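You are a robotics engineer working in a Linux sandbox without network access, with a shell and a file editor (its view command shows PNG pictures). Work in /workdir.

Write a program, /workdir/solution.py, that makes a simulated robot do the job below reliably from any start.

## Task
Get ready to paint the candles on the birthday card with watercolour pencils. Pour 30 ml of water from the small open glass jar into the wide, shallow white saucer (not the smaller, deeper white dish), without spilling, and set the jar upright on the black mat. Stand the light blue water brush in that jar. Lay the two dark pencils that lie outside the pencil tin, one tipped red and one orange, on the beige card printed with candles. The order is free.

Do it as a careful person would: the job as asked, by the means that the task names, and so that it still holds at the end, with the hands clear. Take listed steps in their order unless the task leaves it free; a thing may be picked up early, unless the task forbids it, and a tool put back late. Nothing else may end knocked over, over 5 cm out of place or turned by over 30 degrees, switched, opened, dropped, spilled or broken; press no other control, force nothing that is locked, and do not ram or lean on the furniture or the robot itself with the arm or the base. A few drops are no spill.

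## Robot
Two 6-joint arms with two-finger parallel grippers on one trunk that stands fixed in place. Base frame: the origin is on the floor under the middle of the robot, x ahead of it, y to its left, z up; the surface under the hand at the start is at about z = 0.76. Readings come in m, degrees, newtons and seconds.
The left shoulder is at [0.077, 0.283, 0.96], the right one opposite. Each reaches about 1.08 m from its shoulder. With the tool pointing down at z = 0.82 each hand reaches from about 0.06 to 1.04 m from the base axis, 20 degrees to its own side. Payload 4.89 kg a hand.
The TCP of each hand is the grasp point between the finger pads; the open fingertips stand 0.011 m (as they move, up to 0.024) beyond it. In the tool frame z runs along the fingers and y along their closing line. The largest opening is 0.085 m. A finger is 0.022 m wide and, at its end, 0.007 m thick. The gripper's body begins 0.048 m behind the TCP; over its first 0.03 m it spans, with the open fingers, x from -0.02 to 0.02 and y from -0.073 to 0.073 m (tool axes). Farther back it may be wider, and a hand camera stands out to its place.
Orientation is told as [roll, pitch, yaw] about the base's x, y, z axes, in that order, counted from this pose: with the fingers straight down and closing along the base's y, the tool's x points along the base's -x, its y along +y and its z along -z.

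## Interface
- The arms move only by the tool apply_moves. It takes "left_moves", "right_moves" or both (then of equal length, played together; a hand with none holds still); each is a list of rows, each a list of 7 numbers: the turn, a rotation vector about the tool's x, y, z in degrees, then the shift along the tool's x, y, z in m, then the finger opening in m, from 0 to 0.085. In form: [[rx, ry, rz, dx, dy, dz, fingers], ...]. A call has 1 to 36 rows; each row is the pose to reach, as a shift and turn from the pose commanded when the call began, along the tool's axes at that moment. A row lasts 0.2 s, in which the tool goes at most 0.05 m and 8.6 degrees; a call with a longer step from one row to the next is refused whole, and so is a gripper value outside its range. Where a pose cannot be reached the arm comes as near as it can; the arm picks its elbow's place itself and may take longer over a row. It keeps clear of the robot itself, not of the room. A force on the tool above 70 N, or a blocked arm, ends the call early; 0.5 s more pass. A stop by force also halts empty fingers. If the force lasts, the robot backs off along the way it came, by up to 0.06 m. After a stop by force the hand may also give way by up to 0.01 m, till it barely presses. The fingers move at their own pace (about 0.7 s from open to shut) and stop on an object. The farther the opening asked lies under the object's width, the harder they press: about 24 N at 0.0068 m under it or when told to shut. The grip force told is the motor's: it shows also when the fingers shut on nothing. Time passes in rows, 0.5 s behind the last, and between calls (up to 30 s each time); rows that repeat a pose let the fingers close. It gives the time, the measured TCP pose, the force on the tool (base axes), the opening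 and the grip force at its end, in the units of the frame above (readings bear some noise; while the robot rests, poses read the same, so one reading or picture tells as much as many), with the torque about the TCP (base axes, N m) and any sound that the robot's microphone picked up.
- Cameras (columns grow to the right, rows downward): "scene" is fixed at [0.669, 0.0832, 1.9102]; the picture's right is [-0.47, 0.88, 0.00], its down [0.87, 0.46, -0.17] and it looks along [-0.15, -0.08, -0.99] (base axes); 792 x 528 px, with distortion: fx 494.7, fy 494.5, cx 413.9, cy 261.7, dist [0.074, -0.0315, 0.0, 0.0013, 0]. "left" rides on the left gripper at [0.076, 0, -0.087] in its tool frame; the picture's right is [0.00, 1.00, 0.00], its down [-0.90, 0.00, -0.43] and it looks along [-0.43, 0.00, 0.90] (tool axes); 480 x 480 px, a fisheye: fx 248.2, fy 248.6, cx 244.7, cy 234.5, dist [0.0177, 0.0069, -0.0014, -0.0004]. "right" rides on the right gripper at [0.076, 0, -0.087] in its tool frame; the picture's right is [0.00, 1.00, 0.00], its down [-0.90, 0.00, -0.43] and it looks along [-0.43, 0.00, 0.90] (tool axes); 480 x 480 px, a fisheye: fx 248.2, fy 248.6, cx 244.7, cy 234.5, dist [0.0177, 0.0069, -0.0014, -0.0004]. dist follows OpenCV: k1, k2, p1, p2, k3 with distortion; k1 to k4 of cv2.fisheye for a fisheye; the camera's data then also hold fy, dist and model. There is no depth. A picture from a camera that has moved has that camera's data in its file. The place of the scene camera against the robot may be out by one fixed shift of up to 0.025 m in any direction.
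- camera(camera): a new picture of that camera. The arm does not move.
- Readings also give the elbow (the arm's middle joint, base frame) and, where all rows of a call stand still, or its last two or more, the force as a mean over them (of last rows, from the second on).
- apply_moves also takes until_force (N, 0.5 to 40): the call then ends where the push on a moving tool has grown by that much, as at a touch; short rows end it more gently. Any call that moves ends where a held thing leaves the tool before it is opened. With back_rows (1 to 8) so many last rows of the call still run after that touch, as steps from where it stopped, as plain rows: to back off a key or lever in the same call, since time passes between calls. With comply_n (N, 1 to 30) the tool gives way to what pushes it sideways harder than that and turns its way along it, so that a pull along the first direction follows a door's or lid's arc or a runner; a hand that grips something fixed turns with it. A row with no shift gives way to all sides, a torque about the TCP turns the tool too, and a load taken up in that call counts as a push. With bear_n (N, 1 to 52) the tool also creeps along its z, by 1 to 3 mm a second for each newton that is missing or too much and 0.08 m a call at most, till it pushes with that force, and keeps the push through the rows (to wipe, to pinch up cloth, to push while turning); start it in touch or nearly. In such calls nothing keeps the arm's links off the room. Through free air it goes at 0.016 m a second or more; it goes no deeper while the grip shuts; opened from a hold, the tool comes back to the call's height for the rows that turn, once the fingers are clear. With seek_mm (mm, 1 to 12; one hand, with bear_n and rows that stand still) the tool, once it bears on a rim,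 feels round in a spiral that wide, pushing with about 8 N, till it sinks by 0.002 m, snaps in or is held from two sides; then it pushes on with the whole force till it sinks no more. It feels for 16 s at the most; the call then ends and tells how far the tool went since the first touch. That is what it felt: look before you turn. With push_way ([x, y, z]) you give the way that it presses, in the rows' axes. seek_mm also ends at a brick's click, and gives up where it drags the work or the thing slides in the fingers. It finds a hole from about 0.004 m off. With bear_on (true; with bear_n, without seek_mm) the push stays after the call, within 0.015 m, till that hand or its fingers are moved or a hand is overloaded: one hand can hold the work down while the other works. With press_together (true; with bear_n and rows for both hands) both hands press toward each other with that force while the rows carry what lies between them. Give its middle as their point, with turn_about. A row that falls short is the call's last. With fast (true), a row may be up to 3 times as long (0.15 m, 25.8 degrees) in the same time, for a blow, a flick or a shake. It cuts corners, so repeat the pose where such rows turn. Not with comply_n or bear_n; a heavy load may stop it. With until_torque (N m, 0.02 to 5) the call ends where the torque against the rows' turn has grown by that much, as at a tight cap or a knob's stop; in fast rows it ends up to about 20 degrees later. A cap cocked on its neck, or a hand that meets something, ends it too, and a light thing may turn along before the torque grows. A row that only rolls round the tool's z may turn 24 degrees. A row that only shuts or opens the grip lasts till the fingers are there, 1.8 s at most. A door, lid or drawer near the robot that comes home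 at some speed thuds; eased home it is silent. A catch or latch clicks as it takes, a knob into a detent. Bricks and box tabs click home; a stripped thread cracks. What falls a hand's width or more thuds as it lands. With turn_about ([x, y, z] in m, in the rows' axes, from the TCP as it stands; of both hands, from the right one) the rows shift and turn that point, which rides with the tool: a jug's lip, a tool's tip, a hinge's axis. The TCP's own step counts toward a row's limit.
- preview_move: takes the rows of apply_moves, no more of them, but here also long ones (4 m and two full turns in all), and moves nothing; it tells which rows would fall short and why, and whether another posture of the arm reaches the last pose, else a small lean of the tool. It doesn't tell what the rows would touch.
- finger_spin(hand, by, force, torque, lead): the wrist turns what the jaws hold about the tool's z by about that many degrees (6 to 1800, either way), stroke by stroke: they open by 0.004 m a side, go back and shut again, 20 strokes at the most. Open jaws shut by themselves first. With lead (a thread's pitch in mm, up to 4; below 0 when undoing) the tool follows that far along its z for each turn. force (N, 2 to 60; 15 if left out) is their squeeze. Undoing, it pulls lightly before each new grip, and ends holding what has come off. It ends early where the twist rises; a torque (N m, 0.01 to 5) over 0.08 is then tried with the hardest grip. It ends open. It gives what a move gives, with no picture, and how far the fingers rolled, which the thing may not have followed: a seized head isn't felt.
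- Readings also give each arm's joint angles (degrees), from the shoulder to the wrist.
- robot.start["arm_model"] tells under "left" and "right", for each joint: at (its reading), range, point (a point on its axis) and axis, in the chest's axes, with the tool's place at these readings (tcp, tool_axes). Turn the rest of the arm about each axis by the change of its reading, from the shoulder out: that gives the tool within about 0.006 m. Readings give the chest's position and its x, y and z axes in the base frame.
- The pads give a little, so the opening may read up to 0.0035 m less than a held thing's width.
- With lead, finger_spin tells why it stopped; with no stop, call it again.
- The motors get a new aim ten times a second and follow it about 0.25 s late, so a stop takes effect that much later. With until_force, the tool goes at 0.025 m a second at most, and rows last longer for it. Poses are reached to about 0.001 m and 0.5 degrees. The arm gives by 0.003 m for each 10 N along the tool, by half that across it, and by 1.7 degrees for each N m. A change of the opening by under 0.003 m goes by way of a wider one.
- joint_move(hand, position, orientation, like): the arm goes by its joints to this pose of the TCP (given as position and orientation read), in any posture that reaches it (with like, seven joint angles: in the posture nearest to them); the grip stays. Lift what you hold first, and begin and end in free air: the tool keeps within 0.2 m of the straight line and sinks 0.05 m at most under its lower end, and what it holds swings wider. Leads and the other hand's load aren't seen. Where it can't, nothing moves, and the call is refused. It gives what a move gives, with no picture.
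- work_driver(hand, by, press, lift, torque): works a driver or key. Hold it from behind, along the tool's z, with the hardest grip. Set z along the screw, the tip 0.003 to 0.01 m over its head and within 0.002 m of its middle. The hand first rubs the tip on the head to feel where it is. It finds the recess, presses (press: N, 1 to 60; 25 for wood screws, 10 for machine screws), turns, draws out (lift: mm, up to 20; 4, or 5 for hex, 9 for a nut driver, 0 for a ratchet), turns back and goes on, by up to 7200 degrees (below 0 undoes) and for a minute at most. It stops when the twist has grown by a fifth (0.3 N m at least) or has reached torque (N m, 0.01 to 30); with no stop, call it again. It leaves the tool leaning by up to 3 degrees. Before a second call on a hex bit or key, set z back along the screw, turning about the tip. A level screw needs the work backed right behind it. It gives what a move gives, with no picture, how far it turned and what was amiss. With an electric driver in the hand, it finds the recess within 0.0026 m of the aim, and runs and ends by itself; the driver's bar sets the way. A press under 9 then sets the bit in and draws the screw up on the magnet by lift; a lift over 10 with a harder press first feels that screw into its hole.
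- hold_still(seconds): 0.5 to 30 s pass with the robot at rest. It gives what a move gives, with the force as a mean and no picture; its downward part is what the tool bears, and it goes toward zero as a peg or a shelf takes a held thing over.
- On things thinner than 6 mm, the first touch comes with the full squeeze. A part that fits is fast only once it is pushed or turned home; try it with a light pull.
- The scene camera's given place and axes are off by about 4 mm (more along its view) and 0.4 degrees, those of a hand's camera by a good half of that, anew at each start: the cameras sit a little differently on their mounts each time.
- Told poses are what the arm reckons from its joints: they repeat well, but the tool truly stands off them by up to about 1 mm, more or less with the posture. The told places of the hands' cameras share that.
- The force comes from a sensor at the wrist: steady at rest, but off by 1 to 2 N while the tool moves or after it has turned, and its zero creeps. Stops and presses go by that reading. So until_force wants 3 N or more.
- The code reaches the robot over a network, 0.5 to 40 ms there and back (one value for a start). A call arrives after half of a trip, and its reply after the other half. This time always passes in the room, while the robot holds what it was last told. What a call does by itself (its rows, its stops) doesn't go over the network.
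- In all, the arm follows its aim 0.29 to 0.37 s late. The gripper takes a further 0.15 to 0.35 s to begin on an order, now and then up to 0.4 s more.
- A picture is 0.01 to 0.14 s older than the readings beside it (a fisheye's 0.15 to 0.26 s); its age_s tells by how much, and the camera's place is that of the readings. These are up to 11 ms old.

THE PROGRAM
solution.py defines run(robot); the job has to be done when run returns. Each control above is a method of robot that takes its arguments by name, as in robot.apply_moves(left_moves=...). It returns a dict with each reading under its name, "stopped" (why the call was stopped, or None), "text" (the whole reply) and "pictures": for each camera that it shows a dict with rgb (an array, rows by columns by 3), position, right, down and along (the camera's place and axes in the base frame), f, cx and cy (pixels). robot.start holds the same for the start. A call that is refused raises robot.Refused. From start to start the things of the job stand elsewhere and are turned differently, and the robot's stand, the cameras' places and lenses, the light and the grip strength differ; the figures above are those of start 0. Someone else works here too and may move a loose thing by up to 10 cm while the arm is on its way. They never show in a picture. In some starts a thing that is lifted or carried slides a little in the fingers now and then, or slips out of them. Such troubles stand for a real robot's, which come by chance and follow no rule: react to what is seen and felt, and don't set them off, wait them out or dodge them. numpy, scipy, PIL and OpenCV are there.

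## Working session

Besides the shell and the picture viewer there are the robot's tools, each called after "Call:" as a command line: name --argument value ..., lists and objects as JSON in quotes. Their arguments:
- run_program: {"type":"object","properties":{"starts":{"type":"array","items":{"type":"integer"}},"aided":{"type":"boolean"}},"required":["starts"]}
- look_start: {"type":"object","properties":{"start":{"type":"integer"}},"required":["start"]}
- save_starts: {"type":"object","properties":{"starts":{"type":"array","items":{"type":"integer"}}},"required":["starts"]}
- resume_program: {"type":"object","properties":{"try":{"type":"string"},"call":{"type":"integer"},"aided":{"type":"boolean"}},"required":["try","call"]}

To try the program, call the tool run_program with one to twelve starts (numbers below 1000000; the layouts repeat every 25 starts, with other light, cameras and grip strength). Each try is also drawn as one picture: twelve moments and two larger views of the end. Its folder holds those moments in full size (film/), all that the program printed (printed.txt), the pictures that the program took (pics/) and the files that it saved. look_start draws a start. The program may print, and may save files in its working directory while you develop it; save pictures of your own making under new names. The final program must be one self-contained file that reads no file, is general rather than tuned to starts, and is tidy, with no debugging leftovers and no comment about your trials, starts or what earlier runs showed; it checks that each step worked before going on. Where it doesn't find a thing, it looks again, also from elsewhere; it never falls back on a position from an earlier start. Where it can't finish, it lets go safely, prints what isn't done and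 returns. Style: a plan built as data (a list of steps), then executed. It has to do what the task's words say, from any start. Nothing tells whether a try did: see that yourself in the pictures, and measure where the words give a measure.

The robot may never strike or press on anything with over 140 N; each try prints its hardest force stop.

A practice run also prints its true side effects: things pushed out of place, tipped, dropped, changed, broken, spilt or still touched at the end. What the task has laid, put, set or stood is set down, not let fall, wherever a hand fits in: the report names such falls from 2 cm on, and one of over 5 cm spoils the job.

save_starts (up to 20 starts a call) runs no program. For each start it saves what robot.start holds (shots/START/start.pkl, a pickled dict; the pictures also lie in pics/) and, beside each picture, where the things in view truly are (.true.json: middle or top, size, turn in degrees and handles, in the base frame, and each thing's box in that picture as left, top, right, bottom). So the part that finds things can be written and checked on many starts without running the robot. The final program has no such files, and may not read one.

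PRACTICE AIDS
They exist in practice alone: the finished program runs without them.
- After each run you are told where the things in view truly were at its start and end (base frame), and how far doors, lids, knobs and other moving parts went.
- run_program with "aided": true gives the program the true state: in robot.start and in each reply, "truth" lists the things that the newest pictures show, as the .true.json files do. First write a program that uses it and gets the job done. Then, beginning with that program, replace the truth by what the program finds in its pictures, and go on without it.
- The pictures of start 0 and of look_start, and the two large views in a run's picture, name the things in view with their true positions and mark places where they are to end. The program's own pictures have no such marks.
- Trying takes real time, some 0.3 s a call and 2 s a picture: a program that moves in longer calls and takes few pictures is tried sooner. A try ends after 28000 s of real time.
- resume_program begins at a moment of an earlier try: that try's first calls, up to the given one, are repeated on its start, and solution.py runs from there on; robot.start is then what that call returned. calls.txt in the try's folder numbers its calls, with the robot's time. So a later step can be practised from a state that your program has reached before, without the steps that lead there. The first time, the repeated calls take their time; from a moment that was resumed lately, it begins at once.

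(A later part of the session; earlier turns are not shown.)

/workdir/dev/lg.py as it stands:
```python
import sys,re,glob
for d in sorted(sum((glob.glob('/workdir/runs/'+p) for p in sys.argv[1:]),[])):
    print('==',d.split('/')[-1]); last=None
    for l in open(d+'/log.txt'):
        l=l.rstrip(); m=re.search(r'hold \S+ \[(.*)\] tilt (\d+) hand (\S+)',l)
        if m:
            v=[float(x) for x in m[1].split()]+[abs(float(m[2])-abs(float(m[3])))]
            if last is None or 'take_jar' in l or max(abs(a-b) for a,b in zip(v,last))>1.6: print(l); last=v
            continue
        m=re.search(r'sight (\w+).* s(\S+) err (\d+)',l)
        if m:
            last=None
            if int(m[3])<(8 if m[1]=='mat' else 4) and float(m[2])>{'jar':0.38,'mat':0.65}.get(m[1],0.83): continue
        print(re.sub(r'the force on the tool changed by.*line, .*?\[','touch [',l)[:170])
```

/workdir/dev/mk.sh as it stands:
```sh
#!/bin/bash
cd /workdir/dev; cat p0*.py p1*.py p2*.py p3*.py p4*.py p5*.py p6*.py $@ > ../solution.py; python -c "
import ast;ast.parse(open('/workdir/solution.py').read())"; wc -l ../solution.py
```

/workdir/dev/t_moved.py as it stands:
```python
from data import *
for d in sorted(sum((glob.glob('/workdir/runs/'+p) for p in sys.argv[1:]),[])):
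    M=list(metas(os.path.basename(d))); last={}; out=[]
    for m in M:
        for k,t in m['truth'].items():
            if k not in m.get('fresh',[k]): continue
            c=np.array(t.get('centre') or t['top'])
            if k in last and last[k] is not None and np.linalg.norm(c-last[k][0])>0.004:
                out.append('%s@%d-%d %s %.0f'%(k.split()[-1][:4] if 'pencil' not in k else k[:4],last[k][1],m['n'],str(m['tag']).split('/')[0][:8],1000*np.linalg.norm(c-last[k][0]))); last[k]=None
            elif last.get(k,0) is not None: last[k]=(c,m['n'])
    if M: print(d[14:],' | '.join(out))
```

Call:
run_program --starts '[66,69,39,42,26,15,50,51,52,53,54,55]' --aided true

```text
start 66: the program ran to its end; ended at 267 s after 176 calls; force stops 0; side effects: none; picture: runs/024_start66/film.png
truly, at the start (base frame, m): water jar middle [0.948, 0.028, 0.789], turned 118.0 degrees; mixing saucer middle [0.715, -0.243, 0.768], turned -19.0 degrees; craft mat top [0.938, 0.187, 0.762], turned -90.0 degrees; water brush middle [0.812, 0.122, 0.769], turned -95.0 degrees; scarlet pencil middle [0.678, 0.25, 0.763], turned -95.0 degrees; birthday card middle [0.95, 0.135, 0.763], its own corners [[0.831, 0.183, 0.763], [0.857, 0.046, 0.763], [1.069, 0.086, 0.763], [1.043, 0.223, 0.763]], 100% lying open; orange pencil middle [0.478, -0.069, 0.763], turned -95.0 degrees; sponge middle [0.76, -0.37, 0.776]; brush cap middle [0.75, -0.107, 0.768], turned 10.0 degrees
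truly, at the end (base frame, m): water jar middle [0.807, 0.265, 0.788], turned 138.0 degrees; mixing saucer middle [0.715, -0.243, 0.768], turned -19.0 degrees; craft mat top [0.938, 0.187, 0.762], turned -90.0 degrees; water brush middle [0.798, 0.237, 0.82], turned 84.0 degrees; scarlet pencil middle [0.948, 0.153, 0.767], turned -170.0 degrees; birthday card middle [0.95, 0.135, 0.763], its own corners [[0.831, 0.183, 0.763], [0.857, 0.046, 0.763], [1.069, 0.086, 0.763], [1.043, 0.223, 0.763]], 100% lying open; orange pencil middle [0.949, 0.115, 0.767], turned 10.0 degrees
truly, parts that move: heat tool switch slides from 0 (shut) to 12 (open) mm: 0 at the start, 0 to 0 on the way, 0 at the end; small spray bottle trigger turns from 0 (shut) to 20 (open) degrees: -0 at the start, -0 to -0 on the way, -0 at the end
Done; about 32 ml poured.

start 69: the program ran to its end; ended at 281 s after 188 calls; force stops 0; side effects: none; picture: runs/024_start69/film.png
truly, at the start (base frame, m): water jar middle [0.877, 0.085, 0.788], turned -107.0 degrees; mixing saucer middle [0.446, -0.28, 0.768], turned -1.0 degrees; craft mat top [0.688, 0.138, 0.762], turned -90.0 degrees; water brush middle [0.562, 0.073, 0.769], turned -82.0 degrees; scarlet pencil middle [0.234, 0.236, 0.763], turned 78.0 degrees; birthday card middle [0.7, 0.085, 0.763], its own corners [[0.581, 0.134, 0.763], [0.607, -0.004, 0.763], [0.819, 0.036, 0.763], [0.793, 0.173, 0.763]], 100% lying open; orange pencil middle [0.364, 0.033, 0.763], turned 159.0 degrees; magenta pencil middle [0.624, 0.343, 0.769], turned -119.0 degrees; violet pencil middle [0.638, 0.335, 0.769], turned -119.0 degrees; crimson pencil middle [0.631, 0.34, 0.769], turned -119.0 degrees; cherry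 pencil middle [0.617, 0.347, 0.769], turned -119.0 degrees; indigo pencil middle [0.645, 0.331, 0.769], turned -119.0 degrees; cobalt pencil middle [0.654, 0.329, 0.769], turned -119.0 degrees; yellow pencil middle [0.595, 0.36, 0.769], turned -119.0 degrees; navy pencil middle [0.66, 0.323, 0.769], turned -119.0 degrees; slate pencil middle [0.667, 0.319, 0.769], turned -119.0 degrees
truly, at the end (base frame, m): water jar middle [0.528, 0.201, 0.788], turned -102.0 degrees; mixing saucer middle [0.446, -0.28, 0.768], turned -1.0 degrees; craft mat top [0.688, 0.138, 0.762], turned -90.0 degrees; water brush middle [0.523, 0.172, 0.82], turned 88.0 degrees; scarlet pencil middle [0.702, 0.064, 0.767], turned -170.0 degrees; birthday card middle [0.7, 0.085, 0.763], its own corners [[0.581, 0.134, 0.763], [0.607, -0.004, 0.763], [0.819, 0.036, 0.763], [0.793, 0.173, 0.763]], 100% lying open; orange pencil middle [0.695, 0.104, 0.767], turned -170.0 degrees; small spray bottle trigger middle [0.641, -0.63, 0.94], turned to -0.0 degrees (shut 0.0, open 20.0); sponge middle [0.51, -0.42, 0.776]; paint rag middle [0.515, -0.585, 0.762], its own corners [[0.445, -0.523, 0.76], [0.444, -0.53, 0.762], [0.448, -0.529, 0.764], [0.452, -0.525, 0.765]], 27% lying open; pencil tin lid middle [0.575, 0.615, 0.763], turned -86.0 degrees; small spray bottle middle [0.67, -0.64, 0.872], turned -20.0 degrees; lemon pencil middle [0.588, 0.364, 0.769], turned -119.0 degrees; yellow pencil middle [0.595, 0.36, 0.769], turned -119.0 degrees; cherry pencil middle [0.617, 0.347, 0.769], turned -119.0 degrees; magenta pencil middle [0.624, 0.343, 0.769], turned -119.0 degrees
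truly, parts that move: small spray bottle trigger turns from 0 (shut) to 20 (open) degrees: -0 at the start, -0 to -0 on the way, -0 at the end; heat tool switch slides from 0 (shut) to 12 (open) mm: 0 at the start, 0 to 0 on the way, 0 at the end
Trouble: something lies in the way to the pencil
Done; about 30 ml poured.

start 39: the program ran to its end; ended at 249 s after 166 calls; force stops 0; side effects: none; picture: runs/024_start39/film.png
truly, at the start (base frame, m): water jar middle [0.978, 0.002, 0.788], turned -88.0 degrees; mixing saucer middle [0.638, -0.24, 0.768], turned 74.0 degrees; craft mat top [0.788, 0.187, 0.762], turned -90.0 degrees; water brush middle [0.662, 0.122, 0.769], turned -82.0 degrees; scarlet pencil middle [0.407, 0.346, 0.763], turned 172.0 degrees; birthday card middle [0.8, 0.135, 0.763], its own corners [[0.681, 0.183, 0.763], [0.707, 0.046, 0.763], [0.919, 0.086, 0.763], [0.893, 0.223, 0.763]], 100% lying open; orange pencil middle [0.479, 0.107, 0.763], turned 142.0 degrees; brush cap middle [0.6, -0.107, 0.768], turned 10.0 degrees; sponge middle [0.61, -0.37, 0.776]; yellow pencil middle [0.695, 0.409, 0.769], turned -119.0 degrees; lemon pencil middle [0.688, 0.414, 0.769], turned -119.0 degrees; cherry pencil middle [0.717, 0.397, 0.769], turned -119.0 degrees; magenta pencil middle [0.724, 0.393, 0.769], turned -119.0 degrees; crimson pencil middle [0.731, 0.39, 0.769], turned -119.0 degrees; violet pencil middle [0.738, 0.384, 0.769], turned -119.0 degrees; indigo pencil middle [0.745, 0.381, 0.769], turned -119.0 degrees
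truly, at the end (base frame, m): water jar middle [0.623, 0.244, 0.788], turned -68.0 degrees; mixing saucer middle [0.638, -0.24, 0.768], turned 74.0 degrees; craft mat top [0.788, 0.187, 0.762], turned -90.0 degrees; water brush middle [0.622, 0.214, 0.82], turned 75.0 degrees; scarlet pencil middle [0.796, 0.154, 0.767], turned -170.0 degrees; birthday card middle [0.8, 0.135, 0.763], its own corners [[0.681, 0.183, 0.763], [0.707, 0.046, 0.763], [0.919, 0.086, 0.763], [0.893, 0.223, 0.763]], 100% lying open; orange pencil middle [0.802, 0.115, 0.767], turned -170.0 degrees; paint rag middle [0.615, -0.535, 0.762], its own corners [[0.545, -0.473, 0.76], [0.544, -0.48, 0.762], [0.548, -0.479, 0.764], [0.552, -0.475, 0.765]], 27% lying open; small spray bottle trigger middle [0.741, -0.58, 0.94], turned to -0.0 degrees (shut 0.0, open 20.0); sponge middle [0.61, -0.37, 0.776]; lemon pencil middle [0.688, 0.414, 0.769], turned -119.0 degrees; pencil tin lid middle [0.675, 0.665, 0.763], turned -86.0 degrees; yellow pencil middle [0.695, 0.409, 0.769], turned -119.0 degrees
truly, parts that move: small spray bottle trigger turns from 0 (shut) to 20 (open) degrees: -0 at the start, -0 to -0 on the way, -0 at the end; heat tool switch slides from 0 (shut) to 12 (open) mm: 0 at the start, 0 to 0 on the way, 0 at the end
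Done; about 30 ml poured.

start 42: the program ran to its end; ended at 252 s after 170 calls; force stops 0; side effects: none; picture: runs/024_start42/film.png
truly, at the start (base frame, m): water jar middle [0.884, 0.166, 0.788], turned -98.0 degrees; mixing saucer middle [0.516, -0.206, 0.768], turned -93.0 degrees; craft mat top [0.688, 0.238, 0.762], turned -90.0 degrees; water brush middle [0.562, 0.173, 0.769], turned -81.0 degrees; scarlet pencil middle [0.284, 0.207, 0.763], turned 104.0 degrees; birthday card middle [0.7, 0.185, 0.763], its own corners [[0.581, 0.234, 0.763], [0.607, 0.096, 0.763], [0.819, 0.136, 0.763], [0.793, 0.273, 0.763]], 100% lying open; orange pencil middle [0.222, 0.025, 0.763], turned 106.0 degrees; olive pencil middle [0.682, 0.412, 0.769], turned -119.0 degrees; grass pencil middle [0.69, 0.409, 0.769], turned -119.0 degrees; lime pencil middle [0.696, 0.403, 0.769], turned -119.0 degrees; teal pencil middle [0.674, 0.415, 0.769], turned -119.0 degrees; ochre pencil middle [0.704, 0.4, 0.769], turned -119.0 degrees; slate pencil middle [0.667, 0.419, 0.769], turned -119.0 degrees; rust pencil middle [0.712, 0.398, 0.769], turned -119.0 degrees; navy pencil middle [0.66, 0.423, 0.769], turned -119.0 degrees; chestnut pencil middle [0.719, 0.394, 0.769], turned -119.0 degrees
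truly, at the end (base frame, m): water jar middle [0.527, 0.301, 0.788], turned -88.0 degrees; mixing saucer middle [0.516, -0.206, 0.768], turned -93.0 degrees; craft mat top [0.688, 0.238, 0.762], turned -90.0 degrees; water brush middle [0.527, 0.271, 0.82], turned 88.0 degrees; scarlet pencil middle [0.704, 0.166, 0.767], turned -170.0 degrees; birthday card middle [0.7, 0.185, 0.763], its own corners [[0.581, 0.234, 0.763], [0.607, 0.096, 0.763], [0.819, 0.136, 0.763], [0.793, 0.273, 0.763]], 100% lying open; orange pencil middle [0.695, 0.203, 0.767], turned -169.0 degrees; small spray bottle trigger middle [0.641, -0.53, 0.94], turned to -0.0 degrees (shut 0.0, open 20.0); paint rag middle [0.515, -0.485, 0.762], its own corners [[0.445, -0.423, 0.76], [0.444, -0.43, 0.762], [0.448, -0.429, 0.764], [0.452, -0.425, 0.765]], 27% lying open; lemon pencil middle [0.588, 0.464, 0.769], turned -119.0 degrees; yellow pencil middle [0.595, 0.46, 0.769], turned -119.0 degrees; small spray bottle middle [0.67, -0.54, 0.872], turned -20.0 degrees; sponge middle [0.51, -0.32, 0.776]; cherry pencil middle [0.617, 0.447, 0.769], turned -119.0 degrees; magenta pencil middle [0.624, 0.443, 0.769], turned -119.0 degrees; crimson pencil middle [0.631, 0.44, 0.769], turned -119.0 degrees
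truly, parts that move: small spray bottle trigger turns from 0 (shut) to 20 (open) degrees: -0 at the start, -0 to -0 on the way, -0 at the end; heat tool switch slides from 0 (shut) to 12 (open) mm: 0 at the start, 0 to 0 on the way, 0 at the end
Done; about 30 ml poured.

start 26: the program ran to its end; ended at 248 s after 165 calls; force stops 0; side effects: none; picture: runs/024_start26/film.png
truly, at the start (base frame, m): water jar middle [1.002, 0.062, 0.788], turned -106.0 degrees; mixing saucer middle [0.677, -0.128, 0.768], turned -91.0 degrees; craft mat top [0.838, 0.287, 0.762], turned -90.0 degrees; water brush middle [0.712, 0.222, 0.769], turned -84.0 degrees; scarlet pencil middle [0.415, 0.183, 0.763], turned -76.0 degrees; birthday card middle [0.85, 0.235, 0.763], its own corners [[0.731, 0.283, 0.763], [0.757, 0.146, 0.763], [0.969, 0.186, 0.763], [0.943, 0.323, 0.763]], 100% lying open; orange pencil middle [0.531, -0.062, 0.763], turned -38.0 degrees; sponge middle [0.66, -0.27, 0.776]; brush cap middle [0.65, -0.007, 0.768], turned 10.0 degrees; small spray bottle trigger middle [0.791, -0.48, 0.94], turned to -0.0 degrees (shut 0.0, open 20.0); paint rag middle [0.665, -0.435, 0.762], its own corners [[0.595, -0.373, 0.76], [0.594, -0.38, 0.762], [0.598, -0.379, 0.764], [0.602, -0.375, 0.765]], 27% lying open; heat tool switch middle [0.91, -0.232, 0.81], slid to 0.0 (shut 0.0, open 0.012); heat tool middle [0.896, -0.229, 0.783], turned -10.0 degrees; scrap paper middle [0.791, 0.058, 0.763], its own corners [[0.69, 0.137, 0.763], [0.677, -0.002, 0.763], [0.893, -0.021, 0.763], [0.905, 0.118, 0.763]], 100% lying open; small spray bottle middle [0.82, -0.49, 0.872], turned -20.0 degrees; lemon pencil middle [0.738, 0.514, 0.769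], turned -119.0 degrees
truly, at the end (base frame, m): water jar middle [0.674, 0.345, 0.788], turned -96.0 degrees; mixing saucer middle [0.677, -0.128, 0.768], turned -91.0 degrees; craft mat top [0.838, 0.287, 0.762], turned -90.0 degrees; water brush middle [0.669, 0.316, 0.819], turned 74.0 degrees; scarlet pencil middle [0.845, 0.255, 0.767], turned 10.0 degrees; birthday card middle [0.85, 0.235, 0.763], its own corners [[0.731, 0.283, 0.763], [0.757, 0.146, 0.763], [0.969, 0.186, 0.763], [0.943, 0.323, 0.763]], 100% lying open; orange pencil middle [0.851, 0.217, 0.767], turned 10.0 degrees; paint rag middle [0.665, -0.435, 0.762], its own corners [[0.595, -0.373, 0.76], [0.594, -0.38, 0.762], [0.598, -0.379, 0.764], [0.602, -0.375, 0.765]], 27% lying open
truly, parts that move: small spray bottle trigger turns from 0 (shut) to 20 (open) degrees: -0 at the start, -0 to -0 on the way, -0 at the end; heat tool switch slides from 0 (shut) to 12 (open) mm: 0 at the start, 0 to 0 on the way, 0 at the end
Done; about 30 ml poured.

start 15: the program ran to its end; ended at 253 s after 171 calls; force stops 0; side effects: none; picture: runs/024_start15/film.png
truly, at the start (base frame, m): water jar middle [0.993, -0.106, 0.788], turned -58.0 degrees; mixing saucer middle [0.725, -0.29, 0.768], turned -90.0 degrees; craft mat top [0.888, 0.137, 0.762], turned -90.0 degrees; water brush middle [0.762, 0.072, 0.769], turned -88.0 degrees; scarlet pencil middle [0.435, 0.27, 0.763], turned 70.0 degrees; birthday card middle [0.9, 0.085, 0.763], its own corners [[0.781, 0.133, 0.763], [0.807, -0.004, 0.763], [1.019, 0.036, 0.763], [0.993, 0.173, 0.763]], 100% lying open; orange pencil middle [0.57, -0.092, 0.763], turned 83.0 degrees; brush cap middle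 [0.7, -0.157, 0.768], turned 10.0 degrees; sponge middle [0.71, -0.42, 0.776]; lemon pencil middle [0.788, 0.364, 0.769], turned -119.0 degrees; yellow pencil middle [0.795, 0.359, 0.769], turned -119.0 degrees; cherry pencil middle [0.817, 0.347, 0.769], turned -119.0 degrees; magenta pencil middle [0.824, 0.343, 0.769], turned -119.0 degrees; crimson pencil middle [0.831, 0.34, 0.769], turned -119.0 degrees; violet pencil middle [0.838, 0.334, 0.769], turned -119.0 degrees; indigo pencil middle [0.845, 0.331, 0.769], turned -119.0 degrees
truly, at the end (base frame, m): water jar middle [0.722, 0.198, 0.788], turned -33.0 degrees; mixing saucer middle [0.725, -0.29, 0.768], turned -90.0 degrees; craft mat top [0.888, 0.137, 0.762], turned -90.0 degrees; water brush middle [0.718, 0.169, 0.819], turned 89.0 degrees; scarlet pencil middle [0.904, 0.067, 0.767], turned 11.0 degrees; birthday card middle [0.9, 0.085, 0.763], its own corners [[0.781, 0.133, 0.763], [0.807, -0.004, 0.763], [1.019, 0.036, 0.763], [0.993, 0.173, 0.763]], 100% lying open; orange pencil middle [0.896, 0.105, 0.767], turned -170.0 degrees; sponge middle [0.71, -0.42, 0.776]; paint rag middle [0.715, -0.585, 0.762], its own corners [[0.645, -0.523, 0.76], [0.644, -0.53, 0.762], [0.648, -0.529, 0.764], [0.651, -0.525, 0.765]], 27% lying open
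truly, parts that move: heat tool switch slides from 0 (shut) to 12 (open) mm: 0 at the start, 0 to 0 on the way, 0 at the end; small spray bottle trigger turns from 0 (shut) to 20 (open) degrees: -0 at the start, -0 to -0 on the way, -0 at the end
Done; about 34 ml poured.

start 50: the program ran to its end; ended at 249 s after 167 calls; force stops 0; side effects: none; picture: runs/024_start50/film.png
truly, at the start (base frame, m): water jar middle [0.925, -0.035, 0.788], turned 70.0 degrees; mixing saucer middle [0.675, -0.29, 0.768], turned -90.0 degrees; craft mat top [0.838, 0.137, 0.762], turned -90.0 degrees; water brush middle [0.712, 0.072, 0.769], turned -91.0 degrees; scarlet pencil middle [0.397, 0.289, 0.763], turned -60.0 degrees; birthday card middle [0.85, 0.085, 0.763], its own corners [[0.731, 0.133, 0.763], [0.757, -0.004, 0.763], [0.969, 0.036, 0.763], [0.943, 0.173, 0.763]], 100% lying open; orange pencil middle [0.403, -0.167, 0.763], turned -86.0 degrees; brush cap middle [0.65, -0.157, 0.768], turned 10.0 degrees; lemon pencil middle [0.738, 0.364, 0.769], turned -119.0 degrees; yellow pencil middle [0.745, 0.359, 0.769], turned -119.0 degrees; cherry pencil middle [0.767, 0.347, 0.769], turned -119.0 degrees; magenta pencil middle [0.774, 0.343, 0.769], turned -119.0 degrees; crimson pencil middle [0.781, 0.34, 0.769], turned -119.0 degrees; violet pencil middle [0.788, 0.334, 0.769], turned -119.0 degrees; indigo pencil middle [0.795, 0.331, 0.769], turned -119.0 degrees; cobalt pencil middle [0.804, 0.329, 0.769], turned -119.0 degrees
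truly, at the end (base frame, m): water jar middle [0.68, 0.205, 0.788], turned 91.0 degrees; mixing saucer middle [0.675, -0.29, 0.768], turned -90.0 degrees; craft mat top [0.838, 0.137, 0.762], turned -90.0 degrees; water brush middle [0.674, 0.176, 0.82], turned 79.0 degrees; scarlet pencil middle [0.847, 0.104, 0.767], turned 10.0 degrees; birthday card middle [0.85, 0.085, 0.763], its own corners [[0.731, 0.133, 0.763], [0.757, -0.004, 0.763], [0.969, 0.036, 0.763], [0.943, 0.173, 0.763]], 100% lying open; orange pencil middle [0.853, 0.065, 0.767], turned 10.0 degrees; sponge middle [0.66, -0.42, 0.776]; paint rag middle [0.665, -0.585, 0.762], its own corners [[0.595, -0.523, 0.76], [0.594, -0.53, 0.762], [0.598, -0.529, 0.764], [0.601, -0.525, 0.765]], 27% lying open; small spray bottle trigger middle [0.791, -0.63, 0.94], turned to -0.0 degrees (shut 0.0, open 20.0)
truly, parts that move: small spray bottle trigger turns from 0 (shut) to 20 (open) degrees: -0 at the start, -0 to -0 on the way, -0 at the end; heat tool switch slides from 0 (shut) to 12 (open) mm: 0 at the start, 0 to 0 on the way, 0 at the end
Done; about 32 ml poured.

start 51: the program ran to its end; ended at 253 s after 165 calls; force stops 0; side effects: none; picture: runs/024_start51/film.png
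truly, at the start (base frame, m): water jar middle [1.002, 0.062, 0.788], turned -106.0 degrees; mixing saucer middle [0.677, -0.128, 0.768], turned -91.0 degrees; craft mat top [0.838, 0.287, 0.762], turned -90.0 degrees; water brush middle [0.712, 0.223, 0.769], turned -84.0 degrees; scarlet pencil middle [0.415, 0.183, 0.763], turned -76.0 degrees; birthday card middle [0.85, 0.235, 0.763], its own corners [[0.731, 0.284, 0.763], [0.757, 0.146, 0.763], [0.969, 0.186, 0.763], [0.943, 0.323, 0.763]], 100% lying open; orange pencil middle [0.531, -0.062, 0.763], turned -38.0 degrees; lemon pencil middle [0.738, 0.514, 0.769], turned -119.0 degrees; yellow pencil middle [0.745, 0.51, 0.769], turned -119.0 degrees; cherry pencil middle [0.767, 0.497, 0.769], turned -119.0 degrees; magenta pencil middle [0.774, 0.493, 0.769], turned -119.0 degrees; crimson pencil middle [0.781, 0.49, 0.769], turned -119.0 degrees; craft mat middle [0.839, 0.287, 0.761], turned -90.0 degrees; violet pencil middle [0.788, 0.485, 0.769], turned -119.0 degrees; indigo pencil middle [0.795, 0.481, 0.769], turned -119.0 degrees; cobalt pencil middle [0.804, 0.479, 0.769], turned -119.0 degrees
truly, at the end (base frame, m): water jar middle [0.68, 0.352, 0.788], turned -86.0 degrees; mixing saucer middle [0.677, -0.128, 0.768], turned -91.0 degrees; craft mat top [0.838, 0.288, 0.762], turned -90.0 degrees; water brush middle [0.676, 0.323, 0.82], turned 83.0 degrees; scarlet pencil middle [0.855, 0.216, 0.767], turned 12.0 degrees; birthday card middle [0.85, 0.235, 0.763], its own corners [[0.731, 0.284, 0.763], [0.757, 0.146, 0.763], [0.969, 0.186, 0.763], [0.943, 0.323, 0.763]], 100% lying open; orange pencil middle [0.847, 0.254, 0.767], turned 11.0 degrees; paint rag middle [0.665, -0.435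, 0.762], its own corners [[0.595, -0.373, 0.76], [0.594, -0.38, 0.762], [0.598, -0.379, 0.764], [0.602, -0.375, 0.765]], 27% lying open; small spray bottle trigger middle [0.791, -0.48, 0.94], turned to -0.0 degrees (shut 0.0, open 20.0)
truly, parts that move: small spray bottle trigger turns from 0 (shut) to 20 (open) degrees: -0 at the start, -0 to -0 on the way, -0 at the end; heat tool switch slides from 0 (shut) to 12 (open) mm: 0 at the start, 0 to 0 on the way, 0 at the end
Done; about 31 ml poured.

start 52: the program ran to its end; ended at 260 s after 174 calls; force stops 0; side effects: none; picture: runs/024_start52/film.png
truly, at the start (base frame, m): water jar middle [0.973, -0.041, 0.788], turned 26.0 degrees; mixing saucer middle [0.675, -0.24, 0.768], turned -90.0 degrees; craft mat top [0.838, 0.187, 0.762], turned -90.0 degrees; water brush middle [0.712, 0.122, 0.769], turned -86.0 degrees; scarlet pencil middle [0.347, 0.187, 0.763], turned 85.0 degrees; birthday card middle [0.85, 0.135, 0.763], its own corners [[0.731, 0.183, 0.763], [0.757, 0.046, 0.763], [0.969, 0.086, 0.763], [0.943, 0.223, 0.763]], 100% lying open; orange pencil middle [0.481, 0.042, 0.763], turned 52.0 degrees; brush cap middle [0.65, -0.107, 0.768], turned 10.0 degrees; sponge middle [0.66, -0.37, 0.776]
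truly, at the end (base frame, m): water jar middle [0.678, 0.245, 0.788], turned 6.0 degrees; mixing saucer middle [0.675, -0.24, 0.768], turned -90.0 degrees; craft mat top [0.838, 0.187, 0.762], turned -90.0 degrees; water brush middle [0.677, 0.216, 0.82], turned 58.0 degrees; scarlet pencil middle [0.847, 0.154, 0.767], turned 10.0 degrees; birthday card middle [0.85, 0.135, 0.763], its own corners [[0.731, 0.183, 0.763], [0.757, 0.046, 0.763], [0.969, 0.086, 0.763], [0.943, 0.223, 0.763]], 100% lying open; orange pencil middle [0.853, 0.116, 0.767], turned 10.0 degrees; paint rag middle [0.665, -0.535, 0.762], its own corners [[0.595, -0.473, 0.76], [0.594, -0.48, 0.762], [0.598, -0.479, 0.764], [0.602, -0.475, 0.765]], 27% lying open; sponge middle [0.66, -0.37, 0.776]; small spray bottle trigger middle [0.791, -0.58, 0.94], turned to -0.0 degrees (shut 0.0, open 20.0)
truly, parts that move: small spray bottle trigger turns from 0 (shut) to 20 (open) degrees: -0 at the start, -0 to -0 on the way, -0 at the end; heat tool switch slides from 0 (shut) to 12 (open) mm: 0 at the start, 0 to 0 on the way, 0 at the end
Done; about 31 ml poured.

start 53: the program ran to its end; ended at 270 s after 175 calls; force stops 0; side effects: none; picture: runs/024_start53/film.png
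truly, at the start (base frame, m): water jar middle [0.957, -0.047, 0.788], turned -167.0 degrees; mixing saucer middle [0.675, -0.29, 0.768], turned -90.0 degrees; craft mat top [0.838, 0.137, 0.762], turned -90.0 degrees; water brush middle [0.712, 0.072, 0.769], turned -87.0 degrees; scarlet pencil middle [0.443, 0.263, 0.763], turned -160.0 degrees; birthday card middle [0.85, 0.085, 0.763], its own corners [[0.731, 0.133, 0.763], [0.757, -0.004, 0.763], [0.969, 0.036, 0.763], [0.943, 0.173, 0.763]], 100% lying open; orange pencil middle [0.471, -0.266, 0.763], turned 173.0 degrees; brush cap middle [0.65, -0.157, 0.768], turned 10.0 degrees; sponge middle [0.66, -0.42, 0.776]; lemon pencil middle [0.738, 0.364, 0.769], turned -119.0 degrees; yellow pencil middle [0.745, 0.359, 0.769], turned -119.0 degrees; cherry pencil middle [0.767, 0.347, 0.769], turned -119.0 degrees; magenta pencil middle [0.774, 0.343, 0.769], turned -119.0 degrees
truly, at the end (base frame, m): water jar middle [0.673, 0.197, 0.788], turned 168.0 degrees; mixing saucer middle [0.675, -0.29, 0.768], turned -90.0 degrees; craft mat top [0.838, 0.137, 0.762], turned -90.0 degrees; water brush middle [0.668, 0.168, 0.82], turned 94.0 degrees; scarlet pencil middle [0.845, 0.103, 0.767], turned -171.0 degrees; birthday card middle [0.85, 0.085, 0.763], its own corners [[0.731, 0.133, 0.763], [0.757, -0.004, 0.763], [0.969, 0.036, 0.763], [0.943, 0.173, 0.763]], 100% lying open; orange pencil middle [0.852, 0.065, 0.767], turned -169.0 degrees; sponge middle [0.66, -0.42, 0.776]; paint rag middle [0.665, -0.585, 0.762], its own corners [[0.595, -0.523, 0.76], [0.594, -0.53, 0.762], [0.598, -0.529, 0.764], [0.601, -0.525, 0.765]], 27% lying open; small spray bottle trigger middle [0.791, -0.63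, 0.94], turned to -0.0 degrees (shut 0.0, open 20.0)
truly, parts that move: small spray bottle trigger turns from 0 (shut) to 20 (open) degrees: -0 at the start, -0 to -0 on the way, -0 at the end; heat tool switch slides from 0 (shut) to 12 (open) mm: 0 at the start, 0 to 0 on the way, 0 at the end
Done; about 31 ml poured.

start 54: the program ran to its end; ended at 261 s after 167 calls; force stops 0; side effects: none; picture: runs/024_start54/film.png
truly, at the start (base frame, m): water jar middle [0.969, -0.159, 0.788], turned 120.0 degrees; mixing saucer middle [0.626, -0.293, 0.768], turned 97.0 degrees; craft mat top [0.838, 0.137, 0.762], turned -90.0 degrees; water brush middle [0.712, 0.072, 0.769], turned -86.0 degrees; scarlet pencil middle [0.432, 0.389, 0.763], turned 146.0 degrees; birthday card middle [0.85, 0.085, 0.763], its own corners [[0.731, 0.133, 0.763], [0.757, -0.004, 0.763], [0.969, 0.036, 0.763], [0.943, 0.173, 0.763]], 100% lying open; orange pencil middle [0.463, -0.288, 0.763], turned 93.0 degrees; brush cap middle [0.65, -0.157, 0.768], turned 10.0 degrees; lemon pencil middle [0.738, 0.364, 0.769], turned -119.0 degrees; yellow pencil middle [0.745, 0.359, 0.769], turned -119.0 degrees; cherry pencil middle [0.767, 0.347, 0.769], turned -119.0 degrees; sponge middle [0.66, -0.42, 0.776]; magenta pencil middle [0.774, 0.343, 0.769], turned -119.0 degrees; crimson pencil middle [0.781, 0.34, 0.769], turned -119.0 degrees; violet pencil middle [0.788, 0.334, 0.769], turned -119.0 degrees; indigo pencil middle [0.795, 0.331, 0.769], turned -119.0 degrees
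truly, at the end (base frame, m): water jar middle [0.679, 0.202, 0.788], turned 145.0 degrees; mixing saucer middle [0.626, -0.293, 0.768], turned 97.0 degrees; craft mat top [0.838, 0.137, 0.762], turned -90.0 degrees; water brush middle [0.674, 0.173, 0.82], turned 88.0 degrees; scarlet pencil middle [0.847, 0.104, 0.767], turned -170.0 degrees; birthday card middle [0.85, 0.085, 0.763], its own corners [[0.731, 0.133, 0.763], [0.757, -0.004, 0.763], [0.969, 0.036, 0.763], [0.943, 0.173, 0.763]], 100% lying open; orange pencil middle [0.856, 0.065, 0.767], turned -169.0 degrees; sponge middle [0.66, -0.42, 0.776]; paint rag middle [0.665, -0.585, 0.762], its own corners [[0.595, -0.523, 0.76], [0.594, -0.53, 0.762], [0.598, -0.529, 0.764], [0.601, -0.525, 0.765]], 27% lying open; small spray bottle trigger middle [0.791, -0.63, 0.94], turned to -0.0 degrees (shut 0.0, open 20.0)
truly, parts that move: small spray bottle trigger turns from 0 (shut) to 20 (open) degrees: -0 at the start, -0 to -0 on the way, -0 at the end; heat tool switch slides from 0 (shut) to 12 (open) mm: 0 at the start, 0 to 0 on the way, 0 at the end
Done; about 30 ml poured.

start 55: the program ran to its end; ended at 243 s after 156 calls; force stops 0; side effects: none; picture: runs/024_start55/film.png
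truly, at the start (base frame, m): water jar middle [0.774, -0.133, 0.788], turned -101.0 degrees; mixing saucer middle [0.625, -0.24, 0.768], turned -90.0 degrees; craft mat top [0.788, 0.187, 0.762], turned -90.0 degrees; water brush middle [0.662, 0.122, 0.769], turned -96.0 degrees; scarlet pencil middle [0.343, 0.221, 0.763], turned 158.0 degrees; birthday card middle [0.8, 0.135, 0.763], its own corners [[0.681, 0.183, 0.763], [0.707, 0.046, 0.763], [0.919, 0.086, 0.763], [0.893, 0.223, 0.763]], 100% lying open; orange pencil middle [0.341, -0.211, 0.763], turned 8.0 degrees; lemon pencil middle [0.688, 0.414, 0.769], turned -119.0 degrees; yellow pencil middle [0.695, 0.409, 0.769], turned -119.0 degrees; cherry pencil middle [0.717, 0.397, 0.769], turned -119.0 degrees; magenta pencil middle [0.724, 0.393, 0.769], turned -119.0 degrees; brush cap middle [0.6, -0.107, 0.768], turned 10.0 degrees; crimson pencil middle [0.731, 0.39, 0.769], turned -119.0 degrees; violet pencil middle [0.738, 0.384, 0.769], turned -119.0 degrees; indigo pencil middle [0.745, 0.381, 0.769], turned -119.0 degrees; cobalt pencil middle [0.754, 0.379, 0.769], turned -119.0 degrees
truly, at the end (base frame, m): water jar middle [0.623, 0.248, 0.788], turned -71.0 degrees; mixing saucer middle [0.625, -0.24, 0.768], turned -90.0 degrees; craft mat top [0.788, 0.187, 0.762], turned -90.0 degrees; water brush middle [0.622, 0.218, 0.82], turned 94.0 degrees; scarlet pencil middle [0.795, 0.156, 0.767], turned -170.0 degrees; birthday card middle [0.8, 0.135, 0.763], its own corners [[0.681, 0.183, 0.763], [0.707, 0.046, 0.763], [0.919, 0.086, 0.763], [0.893, 0.223, 0.763]], 100% lying open; orange pencil middle [0.803, 0.116, 0.767], turned 10.0 degrees; paint rag middle [0.615, -0.535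, 0.762], its own corners [[0.545, -0.473, 0.76], [0.544, -0.48, 0.762], [0.548, -0.479, 0.764], [0.552, -0.475, 0.765]], 27% lying open; small spray bottle trigger middle [0.741, -0.58, 0.94], turned to -0.0 degrees (shut 0.0, open 20.0); sponge middle [0.61, -0.37, 0.776]; lemon pencil middle [0.688, 0.414, 0.769], turned -119.0 degrees; pencil tin lid middle [0.675, 0.665, 0.763], turned -86.0 degrees; yellow pencil middle [0.695, 0.409, 0.769], turned -119.0 degrees
truly, parts that move: small spray bottle trigger turns from 0 (shut) to 20 (open) degrees: -0 at the start, -0 to -0 on the way, -0 at the end; heat tool switch slides from 0 (shut) to 12 (open) mm: 0 at the start, 0 to 0 on the way, 0 at the end
Done; about 32 ml poured.
```

```bash
cd /workdir; python dev/lg.py '024*' | cut -c1-170 | grep -v "sight .* 6 \|err 4\|err 5" | head -150; cd dev; python t_moved.py '024*'
```

```text
== 024_start15
 25  48.0   72   hold carry [1. 0. 4.] tilt 0 hand 0.0 gap 0.0737 y10 p-25
 35  55.6  107     seat [1. 0. 7.] p-24.5 r0.0 m0.89
 43  63.5  146   hold tip_jar [ 1. -0.  4.] tilt 15 hand 15.0 gap 0.0737 y-0 p-10
 84 111.3  862 STOP stopped in row 14 (right hand): touch [0.6, -0.6, 1.0] [0.2, 0.2, -1.8]
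 89 119.7  885 pool 44.38
171 253.1 1183 PRINT Done; about 34 ml poured.
== 024_start26
 26  55.4   96   hold carry [2. 0. 4.] tilt 0 hand 0.0 gap 0.0736 y-15 p-25
 42  67.9  166   hold carry [0. 0. 2.] tilt 3 hand 0.4 gap 0.0732 y10 p-25
 44  69.5  176     seat [0. 2. 2.] p-23.8 r3.1 m0.84
 46  73.0  196   hold tip_jar [-1.  0.  2.] tilt 14 hand 14.7 gap 0.0732 y13 p-11
 58  92.5  561   hold tip_jar [1. 0. 2.] tilt 45 hand 46.6 gap 0.0732 y13 p21
 60  95.2  642   hold tip_jar [-1.  1.  2.] tilt 32 hand 33.6 gap 0.0732 y13 p8
 74 108.3  839   hold carry [1. 0. 2.] tilt 3 hand 1.6 gap 0.0728 y9 p-24
 76 109.9  847   hold carry [ 1. -0. -1.] tilt 4 hand 1.6 gap 0.0724 y8 p-24
 76 109.9  848     seat [1. 1. 0.] p-20.6 r2.5 m0.83
 87 121.6  899 STOP stopped in row 12 (left hand): touch [0.3, 0.0, -1.9] [-0.2, -0.2, 0.1]
 92 129.7  926 pool 43.06
165 248.1 1246 PRINT Done; about 30 ml poured.
== 024_start39
 25  49.0  101   hold carry [ 3. -1.  5.] tilt 0 hand 0.0 gap 0.0737 y20 p-25
 31  53.7  129     seat [3. 0. 5.] p-25.2 r0.0 m0.80
 47  67.9  201   hold tip_jar [ 3. -1.  5.] tilt 15 hand 14.9 gap 0.0737 y5 p-10
 88 115.9  903 STOP stopped in row 14 (right hand): touch [-0.4, 0.4, -0.5] [0.2, 1.7, 0.5]
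 93 124.5  928 pool 43.13
166 249.1 1251 PRINT Done; about 30 ml poured.
== 024_start42
 26  54.8   77   hold carry [1. 0. 4.] tilt 0 hand 0.0 gap 0.0736 y-10 p-25
 52  76.7  176   hold tip_jar [2. 0. 4.] tilt 15 hand 14.9 gap 0.0736 y-44 p-10
 66  99.0  678     seat [3. 0. 4.] p-25.5 r-0.2 m0.73
 93 125.4  888 STOP stopped in row 15 (left hand): touch [-0.6, 0.5, 0.1] [0.2, 0.1, -0.1]
 98 134.1  935 pool 43.06
170 252.1 1260 PRINT Done; about 30 ml poured.
== 024_start50
 25  47.9   99   hold carry [3. 0. 5.] tilt 0 hand 0.0 gap 0.0724 y15 p-25
 25  47.9  100     seat [3. 0. 5.] p-25.5 r0.2 m0.80
 45  65.1  197   hold tip_jar [3. 0. 4.] tilt 15 hand 14.6 gap 0.0724 y-0 p-10
 88 113.9  913 STOP stopped in row 14 (right hand): touch [0.4, -0.2, -0.4] [-0.1, 0.3, 0.4]
 93 122.3  933 pool 43.69
166 244.7 1252 sight jar 1 [0.679 0.204] 0 s0.38 err 1 0.4s
167 248.9 1257 PRINT Done; about 32 ml poured.
== 024_start51
 26  56.4   85   hold carry [-1.  1.  4.] tilt 0 hand 0.0 gap 0.0735 y-15 p-25
 46  74.3  176   hold tip_jar [ 0. -0.  4.] tilt 15 hand 15.3 gap 0.0735 y13 p-10
 52  84.5  320   hold tip_jar [-0. -0.  6.] tilt 46 hand 45.6 gap 0.0735 y13 p21
 64 102.0  747   hold tip_jar [-0.  0.  4.] tilt 0 hand 0.3 gap 0.0735 y13 p-25
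 87 123.4  869 STOP stopped in row 14 (left hand): touch [1.1, 0.0, 0.2] [-0.7, 0.3, 0.6]
 92 131.8  890 pool 43.38
110 163.1  985 sight jar 1 [0.681 0.353] 0 s0.29 err 1 0.3s
118 179.6 1026 sight jar 1 [0.681 0.353] 0 s0.35 err 1 0.4s
164 249.7 1187 sight jar 1 [0.68  0.354] 0 s0.38 err 2 0.5s
165 253.4 1192 PRINT Done; about 31 ml poured.
== 024_start52
 35  63.9  138   hold carry [ 1. -1.  4.] tilt 0 hand 0.0 gap 0.0724 y60 p-25
 55  80.9  233   hold tip_jar [ 1. -0.  5.] tilt 15 hand 15.2 gap 0.0724 y4 p-10
 96 128.5  962 STOP stopped in row 14 (right hand): touch [-0.3, -0.1, 0.4] [0.3, 0.3, 0.0]
101 136.9  982 pool 43.31
174 259.7 1292 PRINT Done; about 31 ml poured.
== 024_start53
 35  64.9  119   hold carry [0. 0. 4.] tilt 0 hand 0.0 gap 0.0737 y60 p-25
 37  66.5  125     seat [0. 0. 6.] p-23.0 r0.0 m0.75
 41  69.7  139     seat [0. 1. 6.] p-23.2 r0.0 m0.71
 55  82.6  202   hold tip_jar [ 0. -0.  5.] tilt 16 hand 15.6 gap 0.0737 y-1 p-9
 96 131.5  885 STOP stopped in row 14 (right hand): touch [0.2, 0.3, -0.1] [-0.7, 0.0, 1.0]
101 140.2  907 pool 43.38
175 270.4 1211 PRINT Done; about 31 ml poured.
== 024_start54
 25  48.9   69   hold carry [1. 0. 4.] tilt 0 hand 0.0 gap 0.0735 y10 p-25
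 45  66.9  153   hold tip_jar [ 1. -1.  4.] tilt 15 hand 15.3 gap 0.0735 y-1 p-10
 88 118.2  857 STOP stopped in row 15 (right hand): touch [0.5, -0.3, 0.1] [0.0, 0.7, 1.7]
 93 127.0  884 pool 43.06
120 180.9 1029 sight jar 1 [0.68  0.203] 0 s0.38 err 1 0.4s
166 256.9 1174 sight jar 1 [0.68  0.203] 0 s0.34 err 1 0.4s
167 261.3 1178 PRINT Done; about 30 ml poured.
== 024_start55
 25  47.7   74   hold carry [ 1. -0.  4.] tilt 0 hand 0.0 gap 0.0736 y10 p-25
 37  58.8  129   hold tip_jar [1. 0. 4.] tilt 15 hand 14.9 gap 0.0736 y4 p-10
 78 107.2  851 STOP stopped in row 14 (right hand): touch [0.5, 0.1, 0.2] [-0.1, 0.0, 0.3]
 83 115.7  875 pool 43.56
156 243.2 1157 PRINT Done; about 32 ml poured.
== 024_start66
 46  92.0  180   hold carry [1. 0. 5.] tilt 0 hand 0.0 gap 0.0732 y20 p-25
 66 109.1  263   hold tip_jar [ 2. -0.  4.] tilt 15 hand 15.2 gap 0.0732 y4 p-10
 70 115.8  358     seat [3. 0. 6.] p-24.2 r-0.2 m0.71
109 158.5  956 STOP stopped in row 14 (right hand): touch [0.5, 0.1, -0.1] [-0.4, 0.0, 0.6]
114 167.2  982 pool 43.63
176 267.3 1211 PRINT Done; about 32 ml poured.
== 024_start69
 26  53.3   87   hold carry [ 2. -0.  4.] tilt 0 hand 0.0 gap 0.0734 y-15 p-25
 54  77.5  201   hold tip_jar [ 2. -1.  3.] tilt 15 hand 15.1 gap 0.0734 y-52 p-10
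 95 126.6  885 STOP stopped in row 14 (left hand): touch [0.1, 0.3, -2.0] [0.1, -0.6, 0.1]
100 135.4  909 pool 43.00
158 229.2 1148 NOTE left hand out of reach, approached as far as the arm can row 6 (row 6: the arm would meet the robot's body; short by 0.004 m and 0.0 degrees)
158 229.2 1148 PRINT Trouble: something lies in the way to the pencil
188 280.9 1238 PRINT Done; about 30 ml poured.
024_start15 jar@20-25 check 23 | brus@99-108 stand_br 122 | oran@123-133 carry_pe 383 | scar@145-155 carry_pe 514
024_start26 jar@21-26 check 23 | brus@101-110 stand_br 120 | scar@125-135 carry_pe 438 | oran@147-157 carry_pe 425
024_start39 jar@20-25 check 23 | brus@103-111 stand_br 117 | scar@126-136 carry_pe 435 | oran@148-158 carry_pe 325
024_start42 jar@21-26 check 23 | brus@107-115 stand_br 117 | oran@130-140 carry_pe 507 | scar@152-162 carry_pe 424
024_start50 jar@20-25 check 23 | brus@103-112 stand_br 123 | scar@127-137 carry_pe 487 | oran@149-159 carry_pe 508
024_start51 jar@21-26 check 22 | brus@101-110 stand_br 121 | oran@125-135 carry_pe 448 | scar@147-157 carry_pe 444
024_start52 jar@30-35 check 22 | brus@111-119 stand_br 116 | scar@134-144 carry_pe 503 | oran@156-166 carry_pe 381
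024_start53 jar@30-35 check 23 | brus@111-120 stand_br 121 | scar@135-145 carry_pe 434 | oran@157-167 carry_pe 506
024_start54 jar@20-25 check 23 | brus@103-112 stand_br 121 | scar@127-137 carry_pe 506 | oran@149-159 carry_pe 530
024_start55 jar@20-25 check 23 | brus@93-101 stand_br 118 | scar@116-126 carry_pe 457 | oran@138-148 carry_pe 567
024_start66 scar@20-30 carry_pe 289 | jar@41-46 check 22 | brus@124-133 stand_br 126 | oran@150-160 carry_pe 509
024_start69 jar@21-26 check 23 | brus@109-118 stand_br 119 | oran@133-143 carry_pe 341 | scar@170-180 carry_pe 501
```

```bash
cd /workdir; cat dev/e9.py; cp dev/e9.py solution.py; for s in 15 54 50; do grep -n "hold carry" runs/024_start$s/log.txt | tail -2; grep "hold tip_jar" runs/024_start$s/log.txt | sed -n 4,7p; done; sed -n 78,84p runs/024_start15/calls.txt
```

```text
def run(robot):
    a=Arm(robot,'right'); a.opening=0.0
    a.move(a.pose._replace(at=np.array([0.45,0.0,0.92]))); a.move(a.pose._replace(pitch=85),spin=3); robot.hold_still(seconds=6); print(a.gap)
39: 81 106.2  842   hold carry [ 2. -1.  4.] tilt 0 hand 0.1 gap 0.0737 y32 p-25
40: 83 107.8  850   hold carry [ 2. -0.  4.] tilt 0 hand 0.3 gap 0.0737 y35 p-24
 49  73.5  284   hold tip_jar [ 1. -0.  4.] tilt 46 hand 45.6 gap 0.0737 y-0 p21
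 51  76.9  386   hold tip_jar [1. 0. 4.] tilt 50 hand 50.2 gap 0.0737 y-0 p25
 55  82.9  575   hold tip_jar [2. 0. 4.] tilt 45 hand 45.4 gap 0.0737 y-0 p21
 57  85.6  648   hold tip_jar [ 1. -0.  4.] tilt 33 hand 32.9 gap 0.0737 y-0 p8
40: 85 112.7  836   hold carry [ 1. -0.  4.] tilt 0 hand 0.2 gap 0.0735 y32 p-25
41: 87 114.3  847   hold carry [ 2. -0.  3.] tilt 0 hand 0.2 gap 0.0735 y35 p-25
 51  77.2  317   hold tip_jar [ 2. -0.  4.] tilt 45 hand 45.6 gap 0.0735 y-1 p20
 53  80.6  429   hold tip_jar [ 1. -0.  4.] tilt 50 hand 50.0 gap 0.0735 y-1 p25
 57  86.7  589   hold tip_jar [ 1. -0.  4.] tilt 46 hand 45.8 gap 0.0735 y-1 p21
 59  89.5  651   hold tip_jar [ 1. -1.  4.] tilt 33 hand 33.0 gap 0.0735 y-1 p8
41: 85 108.9  892   hold carry [ 3. -0.  4.] tilt 0 hand -0.5 gap 0.0724 y32 p-26
42: 87 110.4  902   hold carry [ 3. -0.  5.] tilt 0 hand -0.2 gap 0.0724 y35 p-25
 51  75.0  326   hold tip_jar [ 3. -0.  5.] tilt 45 hand 44.8 gap 0.0724 y-0 p20
 53  78.3  389   hold tip_jar [ 2. -0.  4.] tilt 51 hand 50.1 gap 0.0724 y-0 p25
 57  84.3  560   hold tip_jar [ 3. -0.  5.] tilt 45 hand 45.1 gap 0.0724 y-0 p20
 59  87.0  647   hold tip_jar [ 3. -0.  4.] tilt 33 hand 32.4 gap 0.0724 y-0 p7
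78 104.6 s apply_moves
79 104.6 s camera
80 106.2 s apply_moves
81 106.2 s camera
82 107.8 s apply_moves
83 107.8 s camera
84 111.3 s apply_moves
```

```bash
cd /workdir; dev/mk.sh e9.py
```

```text
1385 ../solution.py
```

Call:
resume_program --try "024_start15" --call 66

```text
start 15: the program ran to its end; ended at 117 s after 4 calls; force stops 0; side effects: water jar tipped; spilled 36 ml or g; water jar is still touched; something was spilt; picture: runs/025_start15/film.png
truly, at the start (base frame, m): water jar middle [0.993, -0.106, 0.788], turned -58.0 degrees; mixing saucer middle [0.725, -0.29, 0.768], turned -90.0 degrees; craft mat top [0.888, 0.137, 0.762], turned -90.0 degrees; water brush middle [0.762, 0.072, 0.769], turned -88.0 degrees; scarlet pencil middle [0.435, 0.27, 0.763], turned 70.0 degrees; birthday card middle [0.9, 0.085, 0.763], its own corners [[0.781, 0.133, 0.763], [0.807, -0.004, 0.763], [1.019, 0.036, 0.763], [0.993, 0.173, 0.763]], 100% lying open; orange pencil middle [0.57, -0.092, 0.763], turned 83.0 degrees; brush cap middle [0.7, -0.157, 0.768], turned 10.0 degrees; sponge middle [0.71, -0.42, 0.776]; lemon pencil middle [0.788, 0.364, 0.769], turned -119.0 degrees; yellow pencil middle [0.795, 0.359, 0.769], turned -119.0 degrees; cherry pencil middle [0.817, 0.347, 0.769], turned -119.0 degrees; magenta pencil middle [0.824, 0.343, 0.769], turned -119.0 degrees; crimson pencil middle [0.831, 0.34, 0.769], turned -119.0 degrees; violet pencil middle [0.838, 0.334, 0.769], turned -119.0 degrees; indigo pencil middle [0.845, 0.331, 0.769], turned -119.0 degrees
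truly, at the end (base frame, m): water jar middle [0.454, 0.0, 0.917], turned -88.0 degrees; mixing saucer middle [0.725, -0.29, 0.768], turned -90.0 degrees; craft mat top [0.888, 0.137, 0.762], turned -90.0 degrees; water brush middle [0.762, 0.072, 0.769], turned -88.0 degrees; scarlet pencil middle [0.435, 0.27, 0.763], turned 70.0 degrees; birthday card middle [0.9, 0.085, 0.763], its own corners [[0.781, 0.133, 0.763], [0.807, -0.004, 0.763], [1.019, 0.036, 0.763], [0.993, 0.173, 0.763]], 100% lying open; orange pencil middle [0.57, -0.092, 0.763], turned 83.0 degrees; brush cap middle [0.7, -0.157, 0.768], turned 10.0 degrees; scrap paper middle [0.841, -0.092, 0.763], its own corners [[0.74, -0.013, 0.763], [0.727, -0.152, 0.763], [0.942, -0.171, 0.763], [0.955, -0.032, 0.763]], 100% lying open
truly, parts that move: heat tool switch slides from 0 (shut) to 12 (open) mm: 0 at the start, 0 to 0 on the way, 0 at the end; small spray bottle trigger turns from 0 (shut) to 20 (open) degrees: -0 at the start, -0 to -0 on the way, -0 at the end
0.0737
```

Call:
resume_program --try "024_start54" --call 68

```text
start 54: the program ran to its end; ended at 122 s after 4 calls; force stops 0; side effects: water jar tipped; spilled 39 ml or g; water jar is still touched; something was spilt; picture: runs/026_start54/film.png
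truly, at the start (base frame, m): water jar middle [0.969, -0.159, 0.788], turned 120.0 degrees; mixing saucer middle [0.626, -0.293, 0.768], turned 97.0 degrees; craft mat top [0.838, 0.137, 0.762], turned -90.0 degrees; water brush middle [0.712, 0.072, 0.769], turned -86.0 degrees; scarlet pencil middle [0.432, 0.389, 0.763], turned 146.0 degrees; birthday card middle [0.85, 0.085, 0.763], its own corners [[0.731, 0.133, 0.763], [0.757, -0.004, 0.763], [0.969, 0.036, 0.763], [0.943, 0.173, 0.763]], 100% lying open; orange pencil middle [0.463, -0.288, 0.763], turned 93.0 degrees; brush cap middle [0.65, -0.157, 0.768], turned 10.0 degrees; lemon pencil middle [0.738, 0.364, 0.769], turned -119.0 degrees; yellow pencil middle [0.745, 0.359, 0.769], turned -119.0 degrees; cherry pencil middle [0.767, 0.347, 0.769], turned -119.0 degrees; sponge middle [0.66, -0.42, 0.776]; magenta pencil middle [0.774, 0.343, 0.769], turned -119.0 degrees; crimson pencil middle [0.781, 0.34, 0.769], turned -119.0 degrees; violet pencil middle [0.788, 0.334, 0.769], turned -119.0 degrees; indigo pencil middle [0.795, 0.331, 0.769], turned -119.0 degrees
truly, at the end (base frame, m): water jar middle [0.453, 0.0, 0.918], turned 91.0 degrees; mixing saucer middle [0.626, -0.293, 0.768], turned 97.0 degrees; craft mat top [0.838, 0.137, 0.762], turned -90.0 degrees; water brush middle [0.712, 0.072, 0.769], turned -86.0 degrees; scarlet pencil middle [0.432, 0.389, 0.763], turned 146.0 degrees; birthday card middle [0.85, 0.085, 0.763], its own corners [[0.731, 0.133, 0.763], [0.757, -0.004, 0.763], [0.969, 0.036, 0.763], [0.943, 0.173, 0.763]], 100% lying open; orange pencil middle [0.463, -0.288, 0.763], turned 93.0 degrees; brush cap middle [0.65, -0.157, 0.768], turned 10.0 degrees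; scrap paper middle [0.791, -0.092, 0.763], its own corners [[0.69, -0.013, 0.763], [0.677, -0.152, 0.763], [0.892, -0.171, 0.763], [0.905, -0.032, 0.763]], 100% lying open; craft mat middle [0.839, 0.137, 0.761], turned -90.0 degrees
truly, parts that move: small spray bottle trigger turns from 0 (shut) to 20 (open) degrees: -0 at the start, -0 to -0 on the way, -0 at the end; heat tool switch slides from 0 (shut) to 12 (open) mm: 0 at the start, 0 to 0 on the way, 0 at the end
0.0735
```

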